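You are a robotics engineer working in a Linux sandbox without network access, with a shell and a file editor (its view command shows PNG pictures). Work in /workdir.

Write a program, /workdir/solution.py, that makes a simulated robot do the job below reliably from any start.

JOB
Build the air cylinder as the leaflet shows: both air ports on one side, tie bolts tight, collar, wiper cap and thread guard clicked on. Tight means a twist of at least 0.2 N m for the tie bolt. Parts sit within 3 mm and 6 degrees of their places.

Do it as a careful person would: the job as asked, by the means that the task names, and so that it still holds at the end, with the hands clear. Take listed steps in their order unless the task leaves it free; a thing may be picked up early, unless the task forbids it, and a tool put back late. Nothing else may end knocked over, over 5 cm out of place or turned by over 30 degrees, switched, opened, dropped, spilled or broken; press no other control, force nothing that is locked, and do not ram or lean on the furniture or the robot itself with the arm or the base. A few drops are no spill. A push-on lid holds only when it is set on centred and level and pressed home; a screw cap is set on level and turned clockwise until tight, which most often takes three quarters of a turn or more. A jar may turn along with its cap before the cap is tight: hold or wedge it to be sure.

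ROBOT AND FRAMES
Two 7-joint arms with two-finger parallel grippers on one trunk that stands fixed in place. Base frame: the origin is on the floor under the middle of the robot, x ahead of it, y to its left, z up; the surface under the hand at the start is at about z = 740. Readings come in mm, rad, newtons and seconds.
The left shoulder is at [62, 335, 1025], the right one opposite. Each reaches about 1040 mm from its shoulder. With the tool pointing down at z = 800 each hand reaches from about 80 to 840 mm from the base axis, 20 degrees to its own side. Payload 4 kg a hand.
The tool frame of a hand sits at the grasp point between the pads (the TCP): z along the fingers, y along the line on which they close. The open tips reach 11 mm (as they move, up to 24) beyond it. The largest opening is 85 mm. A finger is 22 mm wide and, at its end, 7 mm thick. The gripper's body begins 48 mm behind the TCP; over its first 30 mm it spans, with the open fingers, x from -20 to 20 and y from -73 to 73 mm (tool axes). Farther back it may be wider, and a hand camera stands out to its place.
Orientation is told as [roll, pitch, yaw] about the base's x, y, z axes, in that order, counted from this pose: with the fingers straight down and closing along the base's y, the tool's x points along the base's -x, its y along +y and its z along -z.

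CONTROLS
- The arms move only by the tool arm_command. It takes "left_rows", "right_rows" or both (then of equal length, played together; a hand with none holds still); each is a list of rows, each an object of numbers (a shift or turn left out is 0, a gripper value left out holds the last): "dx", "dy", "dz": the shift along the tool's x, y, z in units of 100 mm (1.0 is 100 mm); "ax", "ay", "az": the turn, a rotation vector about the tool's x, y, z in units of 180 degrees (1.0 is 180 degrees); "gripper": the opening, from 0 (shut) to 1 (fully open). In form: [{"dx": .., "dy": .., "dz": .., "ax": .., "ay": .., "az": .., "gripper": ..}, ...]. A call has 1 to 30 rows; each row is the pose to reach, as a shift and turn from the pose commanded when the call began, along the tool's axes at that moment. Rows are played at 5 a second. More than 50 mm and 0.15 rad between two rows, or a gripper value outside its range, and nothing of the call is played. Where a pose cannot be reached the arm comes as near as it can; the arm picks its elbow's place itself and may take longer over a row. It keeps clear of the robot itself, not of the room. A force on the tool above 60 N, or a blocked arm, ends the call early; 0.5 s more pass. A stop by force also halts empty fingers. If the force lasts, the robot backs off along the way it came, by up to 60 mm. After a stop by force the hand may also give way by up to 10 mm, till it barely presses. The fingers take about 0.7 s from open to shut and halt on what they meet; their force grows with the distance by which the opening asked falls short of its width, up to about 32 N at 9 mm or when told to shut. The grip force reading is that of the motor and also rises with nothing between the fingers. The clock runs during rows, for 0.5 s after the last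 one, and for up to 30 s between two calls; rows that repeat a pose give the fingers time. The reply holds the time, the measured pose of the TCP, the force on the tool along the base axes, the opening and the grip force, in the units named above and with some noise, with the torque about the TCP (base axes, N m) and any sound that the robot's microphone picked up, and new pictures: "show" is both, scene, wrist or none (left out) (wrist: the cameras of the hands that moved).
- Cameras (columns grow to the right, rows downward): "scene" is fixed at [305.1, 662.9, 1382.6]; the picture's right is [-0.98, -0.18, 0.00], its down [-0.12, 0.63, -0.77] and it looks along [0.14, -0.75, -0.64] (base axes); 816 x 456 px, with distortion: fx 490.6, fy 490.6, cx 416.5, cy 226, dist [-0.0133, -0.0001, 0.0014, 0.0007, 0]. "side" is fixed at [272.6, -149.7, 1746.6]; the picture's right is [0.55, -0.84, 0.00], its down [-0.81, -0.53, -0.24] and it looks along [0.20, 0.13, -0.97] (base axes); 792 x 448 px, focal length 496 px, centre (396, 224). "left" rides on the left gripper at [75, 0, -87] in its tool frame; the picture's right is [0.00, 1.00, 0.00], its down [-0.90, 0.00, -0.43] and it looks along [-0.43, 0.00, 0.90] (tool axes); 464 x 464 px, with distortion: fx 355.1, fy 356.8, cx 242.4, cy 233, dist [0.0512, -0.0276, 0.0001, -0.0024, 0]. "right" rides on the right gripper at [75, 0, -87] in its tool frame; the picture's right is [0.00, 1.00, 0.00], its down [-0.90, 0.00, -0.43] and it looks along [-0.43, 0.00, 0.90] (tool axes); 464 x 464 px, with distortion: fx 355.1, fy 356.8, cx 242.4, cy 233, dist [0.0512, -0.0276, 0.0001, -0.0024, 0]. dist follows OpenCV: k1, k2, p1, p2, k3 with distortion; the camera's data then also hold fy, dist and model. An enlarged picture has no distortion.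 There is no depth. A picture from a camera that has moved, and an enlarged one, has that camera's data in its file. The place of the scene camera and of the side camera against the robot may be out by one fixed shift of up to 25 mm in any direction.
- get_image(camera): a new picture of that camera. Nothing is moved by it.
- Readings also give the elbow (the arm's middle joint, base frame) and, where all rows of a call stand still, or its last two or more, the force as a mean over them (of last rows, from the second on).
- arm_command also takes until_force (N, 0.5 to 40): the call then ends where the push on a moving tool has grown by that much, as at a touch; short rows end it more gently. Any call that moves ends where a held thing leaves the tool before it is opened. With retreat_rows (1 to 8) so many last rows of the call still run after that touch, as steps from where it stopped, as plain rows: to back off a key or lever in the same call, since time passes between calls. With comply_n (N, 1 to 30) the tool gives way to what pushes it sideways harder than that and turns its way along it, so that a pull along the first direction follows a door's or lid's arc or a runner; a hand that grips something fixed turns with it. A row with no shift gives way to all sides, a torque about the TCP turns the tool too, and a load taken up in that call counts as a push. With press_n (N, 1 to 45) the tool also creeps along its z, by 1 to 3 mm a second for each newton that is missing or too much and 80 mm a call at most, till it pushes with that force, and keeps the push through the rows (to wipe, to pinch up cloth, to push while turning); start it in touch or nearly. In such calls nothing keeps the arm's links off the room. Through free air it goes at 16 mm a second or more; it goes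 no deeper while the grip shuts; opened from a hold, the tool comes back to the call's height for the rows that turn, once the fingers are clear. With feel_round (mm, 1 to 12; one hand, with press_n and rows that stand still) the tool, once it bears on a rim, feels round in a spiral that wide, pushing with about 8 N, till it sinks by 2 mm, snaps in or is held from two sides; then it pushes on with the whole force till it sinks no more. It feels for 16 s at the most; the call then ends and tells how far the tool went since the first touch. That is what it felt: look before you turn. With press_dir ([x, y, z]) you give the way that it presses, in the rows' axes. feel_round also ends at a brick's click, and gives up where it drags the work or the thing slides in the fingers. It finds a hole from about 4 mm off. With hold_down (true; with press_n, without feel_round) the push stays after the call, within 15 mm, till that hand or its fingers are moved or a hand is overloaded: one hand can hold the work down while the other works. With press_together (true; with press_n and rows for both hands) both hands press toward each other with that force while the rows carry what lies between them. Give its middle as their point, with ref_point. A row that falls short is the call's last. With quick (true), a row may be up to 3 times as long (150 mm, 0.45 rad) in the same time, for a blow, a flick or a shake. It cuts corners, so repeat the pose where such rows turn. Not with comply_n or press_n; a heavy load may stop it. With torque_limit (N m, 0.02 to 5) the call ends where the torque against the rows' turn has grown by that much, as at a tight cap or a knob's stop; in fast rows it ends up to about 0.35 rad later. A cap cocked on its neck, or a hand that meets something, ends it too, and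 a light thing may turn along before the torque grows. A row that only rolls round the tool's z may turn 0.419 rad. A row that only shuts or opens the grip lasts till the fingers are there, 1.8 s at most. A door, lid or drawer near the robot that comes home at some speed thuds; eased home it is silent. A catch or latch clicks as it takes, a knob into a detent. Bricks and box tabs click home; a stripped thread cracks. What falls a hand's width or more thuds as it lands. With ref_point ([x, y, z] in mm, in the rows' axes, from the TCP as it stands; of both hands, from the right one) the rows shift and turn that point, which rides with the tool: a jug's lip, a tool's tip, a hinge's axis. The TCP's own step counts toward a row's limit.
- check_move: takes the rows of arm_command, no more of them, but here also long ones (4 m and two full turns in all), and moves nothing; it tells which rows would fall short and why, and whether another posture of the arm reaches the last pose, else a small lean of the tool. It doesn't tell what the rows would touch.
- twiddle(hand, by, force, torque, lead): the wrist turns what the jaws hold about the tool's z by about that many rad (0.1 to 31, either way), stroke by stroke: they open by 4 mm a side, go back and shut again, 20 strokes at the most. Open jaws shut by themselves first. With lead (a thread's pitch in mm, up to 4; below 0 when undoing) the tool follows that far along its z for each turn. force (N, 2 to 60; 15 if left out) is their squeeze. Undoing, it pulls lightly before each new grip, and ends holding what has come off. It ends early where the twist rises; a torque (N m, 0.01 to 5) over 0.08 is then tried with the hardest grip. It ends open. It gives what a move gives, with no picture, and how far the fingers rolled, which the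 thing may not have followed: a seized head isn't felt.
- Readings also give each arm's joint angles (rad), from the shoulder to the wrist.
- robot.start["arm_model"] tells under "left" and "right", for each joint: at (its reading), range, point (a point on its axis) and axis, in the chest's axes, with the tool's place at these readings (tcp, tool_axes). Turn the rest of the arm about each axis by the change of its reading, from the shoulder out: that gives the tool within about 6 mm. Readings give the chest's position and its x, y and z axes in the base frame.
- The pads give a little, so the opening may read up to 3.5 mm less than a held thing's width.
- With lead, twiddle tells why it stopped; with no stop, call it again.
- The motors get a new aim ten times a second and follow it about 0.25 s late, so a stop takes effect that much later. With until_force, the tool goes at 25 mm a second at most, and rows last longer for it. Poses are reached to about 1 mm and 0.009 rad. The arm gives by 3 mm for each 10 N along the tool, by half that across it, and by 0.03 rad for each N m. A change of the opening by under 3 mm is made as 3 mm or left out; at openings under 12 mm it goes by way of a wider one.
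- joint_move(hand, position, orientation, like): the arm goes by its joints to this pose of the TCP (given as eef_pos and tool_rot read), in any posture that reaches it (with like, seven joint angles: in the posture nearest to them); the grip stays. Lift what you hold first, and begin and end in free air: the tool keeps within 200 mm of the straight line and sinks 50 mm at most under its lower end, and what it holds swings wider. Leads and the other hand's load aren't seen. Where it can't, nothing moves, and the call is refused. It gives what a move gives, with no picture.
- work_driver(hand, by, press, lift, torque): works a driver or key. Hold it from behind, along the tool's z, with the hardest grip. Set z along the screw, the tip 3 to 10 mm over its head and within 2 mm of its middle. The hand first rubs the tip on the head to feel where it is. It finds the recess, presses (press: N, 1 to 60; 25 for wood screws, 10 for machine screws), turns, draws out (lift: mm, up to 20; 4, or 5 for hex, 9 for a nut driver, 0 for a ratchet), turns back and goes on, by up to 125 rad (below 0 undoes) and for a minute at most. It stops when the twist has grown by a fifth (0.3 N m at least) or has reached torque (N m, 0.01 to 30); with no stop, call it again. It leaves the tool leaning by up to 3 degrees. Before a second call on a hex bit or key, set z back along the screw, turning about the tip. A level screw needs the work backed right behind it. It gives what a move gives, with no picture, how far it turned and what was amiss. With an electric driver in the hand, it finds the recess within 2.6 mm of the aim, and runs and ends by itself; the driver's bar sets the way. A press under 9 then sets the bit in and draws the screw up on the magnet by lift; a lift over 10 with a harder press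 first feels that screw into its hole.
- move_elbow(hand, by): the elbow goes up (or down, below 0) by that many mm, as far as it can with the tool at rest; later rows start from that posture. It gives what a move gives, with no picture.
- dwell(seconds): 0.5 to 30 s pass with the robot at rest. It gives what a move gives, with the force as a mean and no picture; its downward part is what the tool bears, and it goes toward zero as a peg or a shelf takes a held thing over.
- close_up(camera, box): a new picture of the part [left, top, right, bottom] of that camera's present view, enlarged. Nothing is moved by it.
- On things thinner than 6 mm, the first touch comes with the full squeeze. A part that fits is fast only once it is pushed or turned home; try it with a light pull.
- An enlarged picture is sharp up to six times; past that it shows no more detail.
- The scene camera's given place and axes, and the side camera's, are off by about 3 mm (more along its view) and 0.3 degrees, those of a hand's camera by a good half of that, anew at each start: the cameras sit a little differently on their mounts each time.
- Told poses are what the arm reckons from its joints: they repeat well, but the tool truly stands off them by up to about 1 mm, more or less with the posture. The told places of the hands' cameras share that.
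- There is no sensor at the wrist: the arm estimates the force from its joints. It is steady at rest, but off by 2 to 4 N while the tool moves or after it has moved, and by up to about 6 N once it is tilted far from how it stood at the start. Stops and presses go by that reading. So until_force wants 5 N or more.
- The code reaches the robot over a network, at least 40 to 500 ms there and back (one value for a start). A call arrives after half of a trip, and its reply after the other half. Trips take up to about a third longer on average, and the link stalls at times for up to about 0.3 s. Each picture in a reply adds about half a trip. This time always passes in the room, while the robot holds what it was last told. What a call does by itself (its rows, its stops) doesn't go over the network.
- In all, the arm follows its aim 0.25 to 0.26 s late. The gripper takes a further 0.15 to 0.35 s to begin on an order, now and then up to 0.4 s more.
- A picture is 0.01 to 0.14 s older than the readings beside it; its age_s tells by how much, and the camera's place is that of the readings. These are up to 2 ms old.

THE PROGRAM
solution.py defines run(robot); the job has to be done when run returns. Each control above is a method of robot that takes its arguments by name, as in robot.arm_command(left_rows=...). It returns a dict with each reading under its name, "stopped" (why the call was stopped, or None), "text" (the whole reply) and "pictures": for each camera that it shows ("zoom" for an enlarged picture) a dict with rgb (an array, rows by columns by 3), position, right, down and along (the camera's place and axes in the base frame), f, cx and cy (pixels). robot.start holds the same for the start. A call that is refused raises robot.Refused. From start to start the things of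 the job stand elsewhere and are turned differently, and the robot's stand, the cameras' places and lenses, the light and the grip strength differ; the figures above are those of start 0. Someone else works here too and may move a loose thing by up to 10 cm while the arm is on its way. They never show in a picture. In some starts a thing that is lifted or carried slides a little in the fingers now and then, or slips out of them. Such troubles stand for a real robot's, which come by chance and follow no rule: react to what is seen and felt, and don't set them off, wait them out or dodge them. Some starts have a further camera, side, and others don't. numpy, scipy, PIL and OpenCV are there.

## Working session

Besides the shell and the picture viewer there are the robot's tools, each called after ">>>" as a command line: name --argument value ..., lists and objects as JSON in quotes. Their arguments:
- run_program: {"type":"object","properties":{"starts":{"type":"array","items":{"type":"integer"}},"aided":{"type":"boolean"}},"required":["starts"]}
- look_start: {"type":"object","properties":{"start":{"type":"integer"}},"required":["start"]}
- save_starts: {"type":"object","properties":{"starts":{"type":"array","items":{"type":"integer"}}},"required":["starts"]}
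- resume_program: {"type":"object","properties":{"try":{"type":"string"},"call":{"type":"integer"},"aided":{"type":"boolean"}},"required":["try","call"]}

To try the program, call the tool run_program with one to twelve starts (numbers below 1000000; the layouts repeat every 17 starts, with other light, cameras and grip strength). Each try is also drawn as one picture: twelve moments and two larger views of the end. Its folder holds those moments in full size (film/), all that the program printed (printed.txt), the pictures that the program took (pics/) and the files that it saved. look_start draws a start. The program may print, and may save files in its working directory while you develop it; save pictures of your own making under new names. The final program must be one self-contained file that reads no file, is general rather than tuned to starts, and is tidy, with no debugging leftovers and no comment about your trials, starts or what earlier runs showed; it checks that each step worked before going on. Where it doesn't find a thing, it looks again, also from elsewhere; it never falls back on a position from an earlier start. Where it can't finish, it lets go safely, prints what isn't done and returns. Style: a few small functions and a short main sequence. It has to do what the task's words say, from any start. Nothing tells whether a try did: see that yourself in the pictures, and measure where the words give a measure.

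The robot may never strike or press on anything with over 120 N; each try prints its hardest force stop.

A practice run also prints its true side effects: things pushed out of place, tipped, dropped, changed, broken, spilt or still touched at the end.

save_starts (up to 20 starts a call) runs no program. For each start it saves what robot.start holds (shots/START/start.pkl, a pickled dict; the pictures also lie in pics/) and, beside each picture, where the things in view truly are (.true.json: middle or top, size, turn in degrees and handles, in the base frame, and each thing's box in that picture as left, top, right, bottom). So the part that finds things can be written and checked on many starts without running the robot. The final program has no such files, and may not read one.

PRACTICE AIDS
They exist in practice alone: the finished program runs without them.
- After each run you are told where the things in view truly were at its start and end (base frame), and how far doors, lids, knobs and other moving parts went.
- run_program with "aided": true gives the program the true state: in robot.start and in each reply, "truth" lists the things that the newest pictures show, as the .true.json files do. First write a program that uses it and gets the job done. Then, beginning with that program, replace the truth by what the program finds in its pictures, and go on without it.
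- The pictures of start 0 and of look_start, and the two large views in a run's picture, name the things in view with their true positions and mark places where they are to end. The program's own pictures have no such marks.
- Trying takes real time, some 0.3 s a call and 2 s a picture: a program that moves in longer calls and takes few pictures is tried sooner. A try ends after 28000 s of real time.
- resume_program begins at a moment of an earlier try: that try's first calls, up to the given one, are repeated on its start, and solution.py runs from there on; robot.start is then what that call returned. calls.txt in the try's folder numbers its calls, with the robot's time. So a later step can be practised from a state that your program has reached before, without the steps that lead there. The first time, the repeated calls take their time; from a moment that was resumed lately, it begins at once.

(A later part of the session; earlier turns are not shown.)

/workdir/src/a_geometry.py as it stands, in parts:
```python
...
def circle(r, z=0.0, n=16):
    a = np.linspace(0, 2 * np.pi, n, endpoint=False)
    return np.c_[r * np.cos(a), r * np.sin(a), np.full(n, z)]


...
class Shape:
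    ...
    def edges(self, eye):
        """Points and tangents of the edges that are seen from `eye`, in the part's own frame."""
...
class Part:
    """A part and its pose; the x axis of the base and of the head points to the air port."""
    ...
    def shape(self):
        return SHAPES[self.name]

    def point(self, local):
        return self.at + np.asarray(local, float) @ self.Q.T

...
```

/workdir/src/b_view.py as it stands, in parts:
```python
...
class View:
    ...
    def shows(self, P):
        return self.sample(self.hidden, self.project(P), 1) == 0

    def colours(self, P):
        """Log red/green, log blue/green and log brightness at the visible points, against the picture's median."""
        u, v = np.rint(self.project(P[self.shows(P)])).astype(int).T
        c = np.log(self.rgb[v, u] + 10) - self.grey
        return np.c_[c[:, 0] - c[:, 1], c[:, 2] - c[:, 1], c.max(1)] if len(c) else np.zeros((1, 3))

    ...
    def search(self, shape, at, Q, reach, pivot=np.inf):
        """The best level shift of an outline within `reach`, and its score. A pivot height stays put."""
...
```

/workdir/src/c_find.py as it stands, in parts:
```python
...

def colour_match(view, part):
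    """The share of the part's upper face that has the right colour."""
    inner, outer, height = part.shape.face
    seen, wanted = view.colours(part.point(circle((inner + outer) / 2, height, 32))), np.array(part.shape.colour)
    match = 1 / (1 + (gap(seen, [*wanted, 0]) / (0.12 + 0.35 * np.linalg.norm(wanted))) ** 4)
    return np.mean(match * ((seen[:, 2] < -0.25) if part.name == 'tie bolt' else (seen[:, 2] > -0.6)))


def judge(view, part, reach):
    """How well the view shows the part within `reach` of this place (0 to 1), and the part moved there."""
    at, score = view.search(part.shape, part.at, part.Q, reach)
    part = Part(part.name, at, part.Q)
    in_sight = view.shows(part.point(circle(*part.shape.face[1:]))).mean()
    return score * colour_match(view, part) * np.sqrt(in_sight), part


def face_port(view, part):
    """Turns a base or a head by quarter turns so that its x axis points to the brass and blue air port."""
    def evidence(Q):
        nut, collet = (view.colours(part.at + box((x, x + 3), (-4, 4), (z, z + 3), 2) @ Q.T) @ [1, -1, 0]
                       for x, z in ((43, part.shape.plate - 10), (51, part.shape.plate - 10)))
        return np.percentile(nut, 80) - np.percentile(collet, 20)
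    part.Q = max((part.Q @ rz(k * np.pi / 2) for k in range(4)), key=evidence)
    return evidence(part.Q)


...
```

```bash
cd /workdir && python - <<'EOF'
s=open('src/c_find.py').read()
a=s.index("def colour_match"); b=s.index("def face_port")
s=s[:a]+'''def colour_match(view, part):
    """The share of the part's upper face that has the right colour and is evenly bright."""
    inner, outer, height = part.shape.face
    radii = inner + min(2, (outer - inner) / 2), (inner + outer) / 2
    seen, wanted = view.colours(part.point(np.vstack([circle(r, height, 24) for r in radii]))), np.array(part.shape.colour)
    hue = 1 / (1 + (gap(seen, [*wanted, 0]) / (0.12 + 0.35 * np.linalg.norm(wanted))) ** 4)
    light = np.median(seen[:, 2])
    plausible = light < -0.2 if part.name == 'tie bolt' else light > -0.5
    return plausible * np.mean(hue / (1 + ((seen[:, 2] - light) / 0.55) ** 4))


def judge(view, part, reach):
    """How well the view shows the part within `reach` of this place (0 to 1), and the part moved there."""
    at, score = view.search(part.shape, part.at, part.Q, reach)
    part = Part(part.name, at, part.Q)
    in_sight = view.shows(part.point(part.shape.edges((view.eye - at) @ part.Q)[0])).mean()
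    return score * colour_match(view, part) * np.sqrt(in_sight), part


'''+s[b:]
open('src/c_find.py','w').write(s)
EOF
python t1.py
```

```text
17 13 sea66/0 sea81/0 sea72/71 sea71/0 rin75/20 cap79/0 gua77/0 col86/57 rin69/38 bus75/14 hea77/27 bas77/13 dis93/48 rin91/44 bar74/30 rod55/18 [] []
18 13 sea65/0 sea82/0 sea74/63 sea63/11 rin84/16 cap84/0 gua79/0 col86/59 rin70/36 bus82/8 hea77/24 bas54/7 dis92/59 rin92/50 bar63/42 rod58/36 [] []
19 12 sea67/0 sea85/0 sea75/59 sea59/10 rin84/24 cap80/0 gua75/0 col88/55 rin75/43 bus78/15 hea78/32 bas60/8 dis91/54 rin88/50 bar75/48 rod55/26 [] []
20 11 sea73/0 sea82/0 sea77/75 sea75/20 rin82/23 cap82/0 gua84/0 col90/54 rin73/53 bus78/16 hea72/26 bas64/11 dis93/50 rin75/52 bar70/38 rod56/35 [] []
21 12 sea65/10 sea82/0 sea75/71 sea71/0 rin87/19 cap80/0 gua70/0 col87/55 rin67/30 bus73/15 hea75/25 bas66/9 dis88/48 rin93/48 bar85/44 rod54/26 [] []
22 12 sea63/10 sea81/0 sea73/73 sea73/0 rin85/23 cap80/0 gua78/0 col88/60 rin70/42 bus76/19 hea77/30 bas71/13 dis90/55 rin82/44 bar70/40 rod56/36 [] []
23 21 sea63/0 sea80/0 sea75/68 sea68/11 rin88/20 cap80/0 gua77/0 col88/59 rin71/33 bus77/14 hea78/28 bas68/12 dis91/53 rin89/41 bar72/37 rod61/37 [] []
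24 11 sea66/12 sea83/0 sea75/74 sea74/0 rin88/22 cap82/0 gua80/0 col86/54 rin77/29 bus77/4 hea79/39 bas69/12 dis92/59 rin92/54 bar83/38 rod46/25 [] []
25 11 sea70/6 sea82/0 sea74/73 sea73/5 rin66/11 cap83/0 gua78/0 col83/58 rin75/25 bus81/6 hea82/30 bas65/11 dis93/50 rin93/47 bar76/37 rod57/30 [] []
27 11 sea65/0 sea81/0 sea74/74 sea74/0 rin87/17 cap82/0 gua76/0 col88/52 rin70/41 bus75/0 hea78/35 bas48/11 dis93/52 rin91/46 bar76/32 rod57/31 [] []
29 10 sea66/0 sea81/0 sea77/72 sea72/9 rin90/25 cap80/0 gua83/0 col89/54 rin68/28 bus86/12 hea78/28 bas62/7 dis91/55 rin93/45 bar75/34 rod60/25 [] []
30 12 sea68/0 sea80/4 sea73/70 sea70/11 rin88/26 cap80/0 gua83/0 col90/53 rin71/35 bus77/5 hea64/31 bas65/8 dis93/50 rin93/43 bar73/31 rod55/31 [] []
32 11 sea66/0 sea83/0 sea75/75 sea75/8 rin88/18 cap73/0 gua76/0 col88/58 rin76/24 bus81/4 hea80/26 bas70/9 dis92/60 rin93/55 bar77/44 rod60/38 [] []
33 21 sea65/0 sea83/5 sea76/74 sea74/0 rin84/20 cap80/0 gua77/0 col86/55 rin74/33 bus75/23 hea78/29 bas70/8 dis92/56 rin92/46 bar71/46 rod63/39 [] []
```

```bash
cd /workdir && grep -l -i "rolled" runs/*/printed.txt; grep -h -i -B1 -A3 "rolled" runs/02[123]*/printed.txt | cut -c1-330 | head -30; grep -h twiddle runs/02[123]*/calls.txt | cut -c1-200 | head -8; grep -h "   >" runs/0[12]*/printed.txt | sed 's/[-0-9.]\+/N/g' | sort | uniq -c | sort -rn | head -20 | cut -c1-260
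```

```text
runs/020_start0/printed.txt
runs/021_start0/printed.txt
t: 703.7
fingers rolled: 2.601
strokes: 3
stopped: the twist at the wrist rose to the torque asked for
tw r t 703.7 [417.6  98.9 936.1] err [-0.1  0.1 -0.3] ae [-0.31  0.16 30.54] F [ 0.4  0.4 -0.8] w 37.6
the twist at the wrist rose to the torque asked for [-0.13, -0.03, 0.0] ['stopped', 'text', 't', 'chest position', 'chest axes', 'fingers rolled', 'strokes', 'pictures']
  fit  head [449.24 129.07 872.72] moved [1.59 0.12 1.72] rot [  3.4   -3.12 178.84] 0.16 0.45
  fit  knob [ 566.8  -168.4   892.18] moved [ 0.8  -1.4   0.18] rot [ 0.  0. -0.] 0.28 0.1
grip r t 714.7 [ 566.9 -168.4  918.3] err [ 0.1  -0.   -0.41] ae [ 0.17  0.11 -0.06] F [-0.8  1.   0.7] w 24.9
285 551.9 s twiddle
287 613.0 s twiddle
289 674.8 s twiddle
291 703.7 s twiddle
278 551.3 s twiddle
279 609.9 s twiddle
308 715.5 s twiddle
309 772.6 s twiddle
     20    > stopped in row N (right hand): the force on the tool changed by as much as was asked; the commanded pose now lies on the row's line, as far along as the tool got
     12    > stopped in row N (left hand): the force on the tool changed by as much as was asked; the commanded pose now lies on the row's line, as far along as the tool got
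      4    > heard: snap
      1    > stopped in row N (left hand): the held thing left the tool; the commanded pose is now the measured one
      1    > heard: thud
```

```bash
cd /workdir; ls; ls src; wc -l src/*.py; cat src/a_geometry.py
```

```text
ba.py
ba2.py
benches.pkl
calL0.npy
cand.pkl
core.py
dv.py
exp1.py
exp2.py
exp3.py
exp3_full.py
exp4.py
exp5.py
exp_common.py
fitlib.py
lay.py
m1.png
m2.png
meas.py
mont.py
ol.py
pics
runs
shots
solution.py
src
start0
t1.py
t2.py
t3.py
vt.py
xlib.py
a_geometry.py
b_view.py
c_find.py
d_bench.py
  189 src/a_geometry.py
  129 src/b_view.py
  133 src/c_find.py
  136 src/d_bench.py
  587 total
"""Assembles the air cylinder of the leaflet with two arms and their hand cameras.

Parts are found and measured by fitting their known outlines to the pictures. Grasps and paths
are chosen against a height map of the bench. Lengths are in mm, angles in rad; a pose is a
point and a rotation matrix, and the point of a part is the middle of its underside.
"""
from dataclasses import dataclass
from functools import lru_cache
from itertools import product

import cv2
import numpy as np
from scipy.optimize import least_squares
from scipy.spatial.transform import Rotation

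TABLE = 740.0
LEVEL = np.eye(3)
UP = np.array([0.0, 0.0, 1.0])
DOWN = np.diag([-1.0, 1.0, -1.0])


class Trouble(Exception):
    """A step did not work out."""


# ---------------------------------------------------------------- geometry

def turn(vector):
    return Rotation.from_rotvec(vector).as_matrix()


def rz(angle):
    c, s = np.cos(angle), np.sin(angle)
    return np.array([[c, -s, 0], [s, c, 0], [0, 0, 1]])


def ry(angle):
    c, s = np.cos(angle), np.sin(angle)
    return np.array([[c, 0, s], [0, 1, 0], [-s, 0, c]])


def tool(yaw, lean=0.0):
    """Fingers down, leaning about their closing line so that the camera comes lower."""
    return rz(yaw) @ ry(-lean) @ DOWN


def unit(v):
    return v / (np.linalg.norm(v, axis=-1, keepdims=True) + 1e-9)


def gap(a, b):
    """Distance as seen from above."""
    return np.linalg.norm((np.asarray(a) - b)[..., :2], axis=-1)


def heading(Q):
    return np.arctan2(Q[1, 0], Q[0, 0])


def tilt(Q):
    return np.arccos(np.clip(Q[2, 2], -1, 1))


def along(axis):
    """A frame with this z axis and a level y axis."""
    return rz(np.arctan2(axis[1], axis[0])) @ ry(np.arccos(np.clip(unit(axis)[2], -1, 1)))


def circle(r, z=0.0, n=16):
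    a = np.linspace(0, 2 * np.pi, n, endpoint=False)
    return np.c_[r * np.cos(a), r * np.sin(a), np.full(n, z)]


def drum(r, low, high):
    return np.vstack([circle(r, low), circle(r, high)])


def box(xs, ys, zs, step=np.inf):
    """Corners of a box, or points about `step` apart on its faces."""
    axes = [np.linspace(a, b, max(2, int(np.ceil(abs(b - a) / step)) + 1)) for a, b in (xs, ys, zs)]
    P = np.array(list(product(*axes)))
    return P[((P == P.min(0)) | (P == P.max(0))).any(1)]


# ---------------------------------------------------------------- the parts

class Shape:
    """A turned profile (radius, height), on a square plate with four bolt holes if `plate` is its top."""

    def __init__(self, profile, face=None, colour=None, hulls=None, plate=None):
        self.profile, self.plate = np.array(profile, float), plate
        self.radius, self.height = self.profile.max(0)
        self.face, self.colour = face, colour
        self.hulls = hulls or [drum(self.radius, 0, self.height)]
        self.extent = max(gap(h, 0).max() for h in self.hulls)
        section = np.zeros((int(self.height * 10) + 3, int(self.radius * 10) + 3), np.uint8)
        cv2.fillPoly(section, [np.round(self.profile * 10).astype(np.int32)], 1)
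        self.section = cv2.erode(section, np.ones((3, 3)))

    def edges(self, eye):
        """Points and tangents of the edges that are seen from `eye`, in the part's own frame."""
        curves = []

        def hoop(r, z, middle=(0, 0, 0)):
            P = circle(r, z, int(16 + 2.5 * r))
            curves.append((P + middle, unit(np.cross(UP, P))))

        def line(a, b):
            steps = np.linspace(0, 1, int(np.linalg.norm(b - a) / 2) + 3)[1:-1, None]
            curves.append((a + steps * (b - a), 0 * steps + unit(b - a)))

        for (r, z), (r2, z2) in zip(self.profile, np.roll(self.profile, -1, 0)):
            if r > 0 and (self.plate is None or z >= self.plate):
                hoop(r, z)
            if r == r2 and z2 > z + 2 and gap(eye, 0) > r > 0:
                for side in (-1, 1):
                    Q = rz(np.arctan2(eye[1], eye[0]) + side * np.arccos(r / gap(eye, 0)))
                    line(Q @ [r, 0, z], Q @ [r, 0, z2])
        for k in range(4 if self.plate else 0):
            Q = rz(k * np.pi / 2)
            line(Q @ [39.8, -39.8, self.plate], Q @ [39.8, 39.8, self.plate])
            hoop(4.7, self.plate, Q @ HOLE)
            hoop(3.2, self.plate - 1.5, Q @ HOLE)
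        P, T = map(np.vstack, zip(*curves))
        steps = np.geomspace(0.4, max(self.height, 2 * self.radius), 50)[:, None]
        X = P[:, None] + unit(eye - P)[:, None] * steps
        i, j = np.round(X[..., 2] * 10).astype(int), np.round(gap(X, 0) * 10).astype(int)
        inside = (i >= 0) & (i < self.section.shape[0]) & (j < self.section.shape[1])
        seen = ~(self.section[i * inside, j * inside] * inside).any(1)
        return P[seen], T[seen]


def ring(outer, bore, height, colour, bevel=1.0, bore_bevel=1.0):
    a, b, c, d = bore / 2, outer / 2, bore_bevel, bevel
    profile = [(a + c, 0), (b - d, 0), (b, d), (b, height - d), (b - d, height), (a + c, height), (a, height - c), (a, c)]
    return Shape(profile, (a, b, height - 0.5), colour)


HOLE = np.array([30.0, 30.0, 0.0])
METAL = (0.02, -0.03)
# face: inner radius, outer radius and height of what shows from above; colour: log red/green, log blue/green.
SHAPES = {
    'base': Shape([(0, 34), (24.6, 34), (24.6, 38.8), (23.4, 40), (12, 40), (12, 44), (11, 45), (9.7, 45), (8.5, 43.8),
                   (8.5, 21), (0, 21)], (26, 38, 34), METAL, plate=34,
                  hulls=[box((-40, 40), (-60, 60), (0, 10), 12), box((-40, 40), (-40, 40), (0, 34)), drum(25, 34, 40),
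                         drum(12, 40, 45), box((40, 56), (-8, 8), (12, 30))]),
    'barrel seal': ring(57, 50, 4, (0.29, 0.42), 0.9, 1.1),
    'bumper ring': ring(40, 25, 8, (0.32, -0.65)),
    'piston rod': Shape([(0, 0), (7, 0), (8, 1), (8, 24), (24, 24), (24, 28.5), (23.5, 29), (12, 29), (12, 64), (10.5, 65.5),
                         (8, 65.5), (8, 159.5), (5.8, 161), (5.8, 175), (4.8, 176), (0, 176)], (13, 24, 28), METAL,
                        hulls=[drum(24, 24, 29), drum(12, 0, 65), drum(8, 65, 160), drum(6, 160, 176)]),
    'piston seal': Shape([(13.5, 0), (24, 0), (24.4, 0.8), (23, 4.5), (24.4, 8.2), (24, 9), (16.8, 7), (15, 9), (13.5, 9),
                          (12.5, 8), (12.5, 1)], (12.5, 24.4, 8.5), (-0.44, 0.37)),
    'guide ring': ring(48.8, 25, 10, METAL, 0.9),
    'magnet ring': ring(47, 25, 8, (0.29, -0.16)),
    'piston disc': ring(48.3, 16.8, 8, METAL, 1.1),
    'collar': ring(28, 16.7, 12, (0.17, -0.56), 0.8),
    'barrel': ring(57, 50, 96, METAL, 0.2, 1.4),
    'stepped seal': Shape([(20.5, 0), (23, 0), (24.5, 1.5), (24.5, 6), (28.5, 6), (28.5, 8.5), (28, 9), (21.5, 9), (20.5, 8)],
                          (20.5, 28.5, 8.5), (-0.57, -0.37)),
    'head': Shape([(16.9, 26), (16.9, 37.7), (16.6, 38), (12.8, 38), (12, 37.2), (12, 18), (8.5, 18), (8.5, 0), (16.9, 0)],
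                  (19, 38, 26), METAL, plate=26,
                  hulls=[box((-40, 40), (-40, 40), (0, 26), 12), drum(17, 26, 38), box((40, 56), (-8, 8), (6, 24))]),
    'tie bolt': Shape([(0, 0), (2.5, 0), (3, 0.5), (3, 16), (3, 135), (7, 135), (7, 147), (12.3, 147), (12.3, 161), (0, 161)],
                      (0, 12.3, 160), METAL, hulls=[drum(3, 0, 135), drum(12.5, 135, 161)]),
    'guide bush': ring(23.2, 16.8, 26, (0.26, -0.4), 0.8, 0.8),
    'wiper cap': Shape([(15.5, 0), (16.2, 0.7), (16.2, 11), (14.2, 13), (8.4, 13), (8.4, 10), (13, 10), (13, 0)],
                       (8.4, 16, 12), (-0.65, -0.02)),
    'thread guard': Shape([(0, 0), (9.5, 0), (9.5, 16.5), (8, 18), (0, 18)], (0, 9.4, 16.5), (0.9, 0.0)),
}
KNOB = Shape([(0, 0), (12.2, 0), (12.2, 14), (0, 14)])


@dataclass(eq=False)
class Part:
    """A part and its pose; the x axis of the base and of the head points to the air port."""
    name: str
    at: np.ndarray
    Q: np.ndarray

    @property
    def shape(self):
        return SHAPES[self.name]

    def point(self, local):
        return self.at + np.asarray(local, float) @ self.Q.T

    def solids(self):
        return [self.point(hull) for hull in self.shape.hulls]
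```

```bash
cd /workdir; cat src/b_view.py; cat src/c_find.py
```

```text
# ---------------------------------------------------------------- pictures

def edge_field(image, blur):
    """Edge strength (0 to 1) with the direction of the edge's normal as a doubled complex angle."""
    soft = cv2.GaussianBlur(image, (0, 0), blur)
    g = cv2.Sobel(soft, -1, 1, 0) + 1j * cv2.Sobel(soft, -1, 0, 1)
    return (g * g).sum(2) / (np.linalg.norm(g, axis=2) + 20) ** 2


class View:
    """A picture with its camera. `hidden` marks the pixels that nearer things cover."""

    def __init__(self, picture, correction=np.zeros(6)):
        self.told = picture
        axes = np.array([picture['right'], picture['down'], picture['along']]).T
        self.eye = picture['position'] + axes @ correction[:3]
        self.axes = axes @ turn(correction[3:] / 100)
        self.focal = np.array([picture['f'], picture.get('fy', picture['f'])])
        self.centre = np.array([picture['cx'], picture['cy']])
        self.dist = np.array(picture.get('dist', np.zeros(5)), float)
        self.rgb = picture['rgb'].astype(np.float32)
        self.soft = cv2.GaussianBlur(self.rgb, (0, 0), 0.8)
        self.hidden = np.zeros(self.rgb.shape[:2], np.uint8)
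        self.grey = np.log(np.median(self.rgb[:len(self.rgb) * 2 // 3:4, ::4], (0, 1)) + 10)
        self.field = lru_cache(None)(lambda blur: edge_field(self.rgb, blur))
        self.plan = lru_cache(2)(self.plan)

    def depth(self, P):
        return (P - self.eye) @ self.axes[:, 2]

    def project(self, P):
        d = (P - self.eye) @ self.axes
        x, y = np.moveaxis(np.clip(d[..., :2] / np.maximum(d[..., 2:], 1), -1.5, 1.5), -1, 0)
        k1, k2, p1, p2 = self.dist[:4]
        r2 = x * x + y * y
        s = 1 + k1 * r2 + k2 * r2 * r2 + 2 * p1 * y + 2 * p2 * x
        return np.stack([x * s + p2 * r2, y * s + p1 * r2], -1) * self.focal + self.centre

    def ray(self, uv):
        xy = cv2.undistortPoints(((np.reshape(uv, (-1, 1, 2)) - self.centre) / self.focal), np.eye(3), self.dist)[:, 0]
        return unit(np.c_[xy, np.ones(len(xy))] @ self.axes.T)

    def hide(self, solids):
        for solid in solids:
            solid = solid[self.depth(solid) > 10]
            if len(solid) > 2:
                cv2.fillConvexPoly(self.hidden, cv2.convexHull(self.project(solid).astype(np.int32)), 1)
        return self

    def sample(self, image, uv, blank=0):
        """The image's nearest pixels; `blank` outside the picture and where it is hidden."""
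        u, v = np.moveaxis(np.rint(uv).astype(int), -1, 0)
        height, width = self.hidden.shape
        cu, cv = u.clip(2, width - 3), v.clip(2, height - 3)
        return np.where((cu == u) & (cv == v) & (self.hidden[cv, cu] == 0), image[cv, cu], blank)

    def shows(self, P):
        return self.sample(self.hidden, self.project(P), 1) == 0

    def colours(self, P):
        """Log red/green, log blue/green and log brightness at the visible points, against the picture's median."""
        u, v = np.rint(self.project(P[self.shows(P)])).astype(int).T
        c = np.log(self.rgb[v, u] + 10) - self.grey
        return np.c_[c[:, 0] - c[:, 1], c[:, 2] - c[:, 1], c.max(1)] if len(c) else np.zeros((1, 3))

    def plan(self, height, area, pixel):
        """The edge field of a level plane over `area` (x range, y range), as seen from straight above."""
        x, y = np.meshgrid(np.arange(*area[0], pixel), np.arange(*area[1], pixel))
        uv = self.project(np.dstack([x, y, np.full(x.shape, height)])).astype(np.float32)
        return x, y, uv, edge_field(cv2.remap(self.rgb, uv[..., 0], uv[..., 1], cv2.INTER_LINEAR), 0.8)

    def outline(self, shape, at, Q):
        """The visible edge points of a shape, with their pixels and their normals in the picture."""
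        P, T = shape.edges(np.linalg.solve(Q, self.eye - at))
        P, T = at + P @ Q.T, T @ Q.T
        P, T = P[self.shows(P)], T[self.shows(P)]
        uv = self.project(P)
        return P, uv, unit(self.project(P + 0.1 * T) - uv)[:, ::-1] * [-1, 1]

    def search(self, shape, at, Q, reach, pivot=np.inf):
        """The best level shift of an outline within `reach`, and its score. A pivot height stays put."""
        P, uv, normal = self.outline(shape, at, Q)
        if len(P) < 20:
            return at, 0.0
        scale = self.focal[0] / self.depth(P).mean()
        step = max(0.3, 0.7 / scale, reach / 25)
        ticks = np.arange(-reach, reach + step / 2, step)
        shifts = np.stack(np.meshgrid(ticks, ticks), -1).reshape(-1, 2)
        share = 1 - (P - at) @ Q[:, 2:] / pivot
        moves = np.stack([self.project(P + share * way) - uv for way in LEVEL[:2]])
        edges = self.sample(self.field(round(max(0.7, 0.8 * step * scale), 1)), uv + np.tensordot(shifts, moves, 1))
        scores = (edges * (normal @ [1, -1j]) ** 2).real.mean(1)
        return at + [*shifts[scores.argmax()], 0], scores.max()

    def pull(self, uv, normal, spread):
        """How far along their normals the nearest edges lie from these pixels, and how clear they are."""
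        d = np.arange(-np.ceil(3 * spread) - 1, np.ceil(3 * spread) + 1.1, 0.5)
        X = (uv[:, None] + normal[:, None] * d[:, None]).astype(np.float32)
        strips = cv2.remap(self.soft, X[..., 0], X[..., 1], cv2.INTER_LINEAR, borderMode=cv2.BORDER_REPLICATE)
        slope = np.linalg.norm(np.gradient(strips, d, axis=1), axis=2)
        bell = np.exp(-0.5 * (d / spread) ** 2)
        weight = slope * slope / (slope + 6) * bell + 1e-9
        return weight @ d / weight.sum(1), weight.sum(1) / (weight.sum(1) + 2 * bell.sum())

    def refine(self, shape, at, Q, play, spreads):
        """Settles an outline on the edges. `play` is the expected error in x, y, z and about them."""
        P0, _, normal = self.outline(shape, at, Q)
        if len(P0) < 20:
            return at, Q
        x, stiffness = np.zeros(6), (np.array(play) + 1e-6) ** -2.0
        for spread in spreads:
            arms = (P0 - at) @ turn(x[3:]).T
            P = at + x[:3] + arms
            uv = self.project(P)
            offset, weight = self.pull(uv, normal, spread)
            ways = [*LEVEL, *(np.cross(axis, arms) for axis in LEVEL)]
            J = np.array([((self.project(P + way / 1000) - uv) * normal).sum(1) * 1000 for way in ways])
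            x += np.linalg.solve(J * weight / 4 @ J.T + np.diag(stiffness), J * weight / 4 @ offset * 1.5 - x * stiffness)
        return at + x[:3], turn(x[3:]) @ Q

    def fit(self, shape, at, Q, reach, play, deep=0):
        """The pose near a guess, also up to `deep` along the line of sight, and its score."""
        sight = unit(at - self.eye)
        tries = [self.search(shape, at + sight * d, Q, reach) for d in np.arange(-deep, deep + 1, 1.5)]
        at, Q = self.refine(shape, max(tries, key=lambda t: t[1])[0], Q, play, (3, 3, 2, 2, 1.5, 1.5))
        at, Q = self.refine(shape, at, Q, play, (2, 1.5, 1.5, 1, 1, 1, 1, 1))
        return at, Q, self.search(shape, at, Q, 0)[1]


# ---------------------------------------------------------------- finding parts

def colour_match(view, part):
    """The share of the part's upper face that has the right colour and is evenly bright."""
    inner, outer, height = part.shape.face
    radii = inner + min(2, (outer - inner) / 2), (inner + outer) / 2
    seen, wanted = view.colours(part.point(np.vstack([circle(r, height, 24) for r in radii]))), np.array(part.shape.colour)
    hue = 1 / (1 + (gap(seen, [*wanted, 0]) / (0.12 + 0.35 * np.linalg.norm(wanted))) ** 4)
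    light = np.median(seen[:, 2])
    plausible = light < -0.2 if part.name == 'tie bolt' else light > -0.5
    return plausible * np.mean(hue / (1 + ((seen[:, 2] - light) / 0.55) ** 4))


def judge(view, part, reach):
    """How well the view shows the part within `reach` of this place (0 to 1), and the part moved there."""
    at, score = view.search(part.shape, part.at, part.Q, reach)
    part = Part(part.name, at, part.Q)
    in_sight = view.shows(part.point(part.shape.edges((view.eye - at) @ part.Q)[0])).mean()
    return score * colour_match(view, part) * np.sqrt(in_sight), part


def face_port(view, part):
    """Turns a base or a head by quarter turns so that its x axis points to the brass and blue air port."""
    def evidence(Q):
        nut, collet = (view.colours(part.at + box((x, x + 3), (-4, 4), (z, z + 3), 2) @ Q.T) @ [1, -1, 0]
                       for x, z in ((43, part.shape.plate - 10), (51, part.shape.plate - 10)))
        return np.percentile(nut, 80) - np.percentile(collet, 20)
    part.Q = max((part.Q @ rz(k * np.pi / 2) for k in range(4)), key=evidence)
    return evidence(part.Q)


def dark_bore(view, part):
    """Near 1 for the through bore of the head, near 0 for the shallow socket of the base."""
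    darkest = np.percentile(view.colours(part.point(np.vstack([circle(r, 25) for r in (2, 5, 8)])))[:, 2], 10)
    return 1 / (1 + np.exp((darkest + 0.75) / 0.1))


@lru_cache(None)
def stencils(name, pixel):
    """The outline of a part's upper face as kernels for an edge field, one for each heading worth trying."""
    shape = SHAPES[name]
    if shape.plate:
        P, T = shape.edges(1000 * UP)
        P, T = P[gap(P, 0) > 30], T[gap(P, 0) > 30]
    else:
        P = np.vstack([circle(r, 0, 90) for r in shape.face[:2] if r > 0])
        T = unit(np.cross(UP, P))
    half, kernels = int(gap(P, 0).max() / pixel) + 2, []
    for yaw in np.radians(np.arange(0, 90, 5) if shape.plate else [0]):
        kernel = np.zeros((2 * half + 1,) * 2, complex)
        i, j, _ = (np.rint(P @ rz(yaw).T / pixel).astype(int).clip(-half, half) + half).T
        np.add.at(kernel, (j, i), -(T @ rz(yaw).T @ [1, 1j, 0]) ** 2 / len(P))
        kernels.append((yaw, kernel))
    return kernels


def upright_candidates(view, name, floor, area, most=4, pixel=1.25):
    """Places in `area` (x range, y range) where the part may stand at height `floor`, with their scores."""
    shape = SHAPES[name]
    area = tuple((max(low, middle - 320), min(high, middle + 320)) for (low, high), middle in zip(area, view.eye))
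    if any(high - low < 60 for low, high in area):
        return []
    x, y, uv, field = view.plan(4 * round((floor + shape.face[2]) / 4), area, pixel)
    field = field * (view.sample(view.hidden, uv, 1) == 0)
    yaws, kernels = zip(*stencils(name, pixel))
    maps = np.array([cv2.filter2D(field.real, -1, k.real) + cv2.filter2D(field.imag, -1, k.imag) for k in kernels])
    best, found = maps.max(0), []
    for _ in range(5 * most):
        j, i = np.unravel_index(best.argmax(), best.shape)
        if best[j, i] < 0.05 or len(found) == most:
            break
        cv2.circle(best, (i, j), int(0.6 * shape.face[1] / pixel), -1, -1)
        part = Part(name, np.array([x[j, i], y[j, i], floor]), rz(yaws[maps[:, j, i].argmax()]))
        if colour_match(view, part) > 0.2:
            score, part = judge(view, part, 2)
            if shape.plate:
                score *= np.clip(face_port(view, part), 0.5, 1)
            if shape.plate and floor == TABLE:
                score *= 1 - 0.6 * abs(dark_bore(view, part) - (name == 'head'))
            found.append((score, part))
    return found


def fallen_candidates(view, name):
    """Poses in which a long part may lie or lean on the table, from the straight edges in the picture."""
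    shape, found = SHAPES[name], []
    walls = [(r, z, z2) for (r, z), (r2, z2) in zip(shape.profile, shape.profile[1:]) if r == r2 and z2 > z + 2]
    shaft, low, high = max(walls, key=lambda wall: wall[2] - wall[1])
    flanks = np.array([(side * r, z) for r, a, b in walls for z in np.arange(a + 2, b, 5) for side in (-1, 1)])
    rims = np.array([(side * r, z) for r, a, b in walls for z in (a, b) for side in (-1, 1)])
    segments = cv2.createLineSegmentDetector().detect(view.rgb.mean(2).astype(np.uint8))[0]
    for ends in [] if segments is None else segments.reshape(-1, 2, 2).astype(float):
        first, last = view.ray(ends)
        sight, across = unit(first + last), unit(np.cross(first, last))
        length = np.linalg.norm(last - first) * (view.eye[2] - TABLE) / max(-sight[2], 0.1)
        if not 0.3 * (high - low) < length < 1.6 * shape.height or view.sample(view.hidden, ends.mean(0), 1):
            continue
        angle = np.radians(np.arange(0, 360, 3))[:, None]
        axes = np.cos(angle) * sight + np.sin(angle) * unit(last - first)
        axes = axes[(axes[:, 2] > -0.2) & (abs(axes @ sight) < 0.9)]
        lift = (np.outer(gap(axes, 0), shape.profile[:, 0]) - np.outer(axes[:, 2], shape.profile[:, 1])).max(1)
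        k, station, offset = np.array(list(product(range(len(axes)), np.arange(low, high, 3), np.linspace(-shaft, shaft, 5)))).T
        axis, lift = axes[k.astype(int)], lift[k.astype(int)]
        at = view.eye + offset[:, None] * across - station[:, None] * axis
        at += sight * ((TABLE + lift - at[:, 2]) / sight[2])[:, None]
        field = view.field(1.0) * (unit(ends[1] - ends[0]) @ [1, -1j]) ** 2
        score = sum(sign * view.sample(field.real, view.project(at[:, None] + P[:, :1] * way + P[:, 1:] * axis[:, None])).sum(1)
                    for sign, P, way in ((-1, flanks, across), (1, rims, np.cross(axis, across)[:, None])))
        found.append((score.max(), Part(name, at[score.argmax()], along(axis[score.argmax()]))))
    parts = [part for _, part in sorted(found, key=lambda t: -t[0])[:5]]
    for part in parts:
        part.at, part.Q = view.refine(shape, part.at, part.Q, (3, 3, 1, 0.05, 0.05, 0.05), (2, 2, 1.5, 1.5, 1, 1))
    return [judge(view, part, 0.5) for part in parts]


def locate(views, corners, around, reach):
    """The level pose of a fixture, near `around`, in which its outline through `corners` fits the views best."""
    sides = [np.linspace(a, b, int(np.linalg.norm(b - a) / 14) + 3) for a, b in zip(corners, np.roll(corners, -1, 0))]
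    P, T = np.vstack([side[1:-1] for side in sides]), np.vstack([unit(side[2:] - side[1:-1]) for side in sides])
    at, yaw = np.array(around, float), 0.0
    for reach, step, sweep, blur in ((reach, 6, 0.2, 3.0), (12, 1.5, 0.04, 1.0)):
        ticks = np.arange(-reach, reach + 1, step)
        places, yaws = at + list(product(ticks, ticks, [0])), yaw + np.linspace(-sweep, sweep, 9)
        scores = np.zeros((len(yaws), len(places)))
        for (k, angle), view in product(enumerate(yaws), views):
            X = P @ rz(angle).T
            tangent = unit(view.project(at + X + T @ rz(angle).T) - view.project(at + X)) @ [1, -1j]
            scores[k] -= (view.sample(view.field(blur), view.project(places[:, None] + X)) * tangent ** 2).real.mean(1)
        k, i = np.unravel_index(scores.argmax(), scores.shape)
        at, yaw = places[i], yaws[k]
    return at, rz(yaw), scores.max()
```

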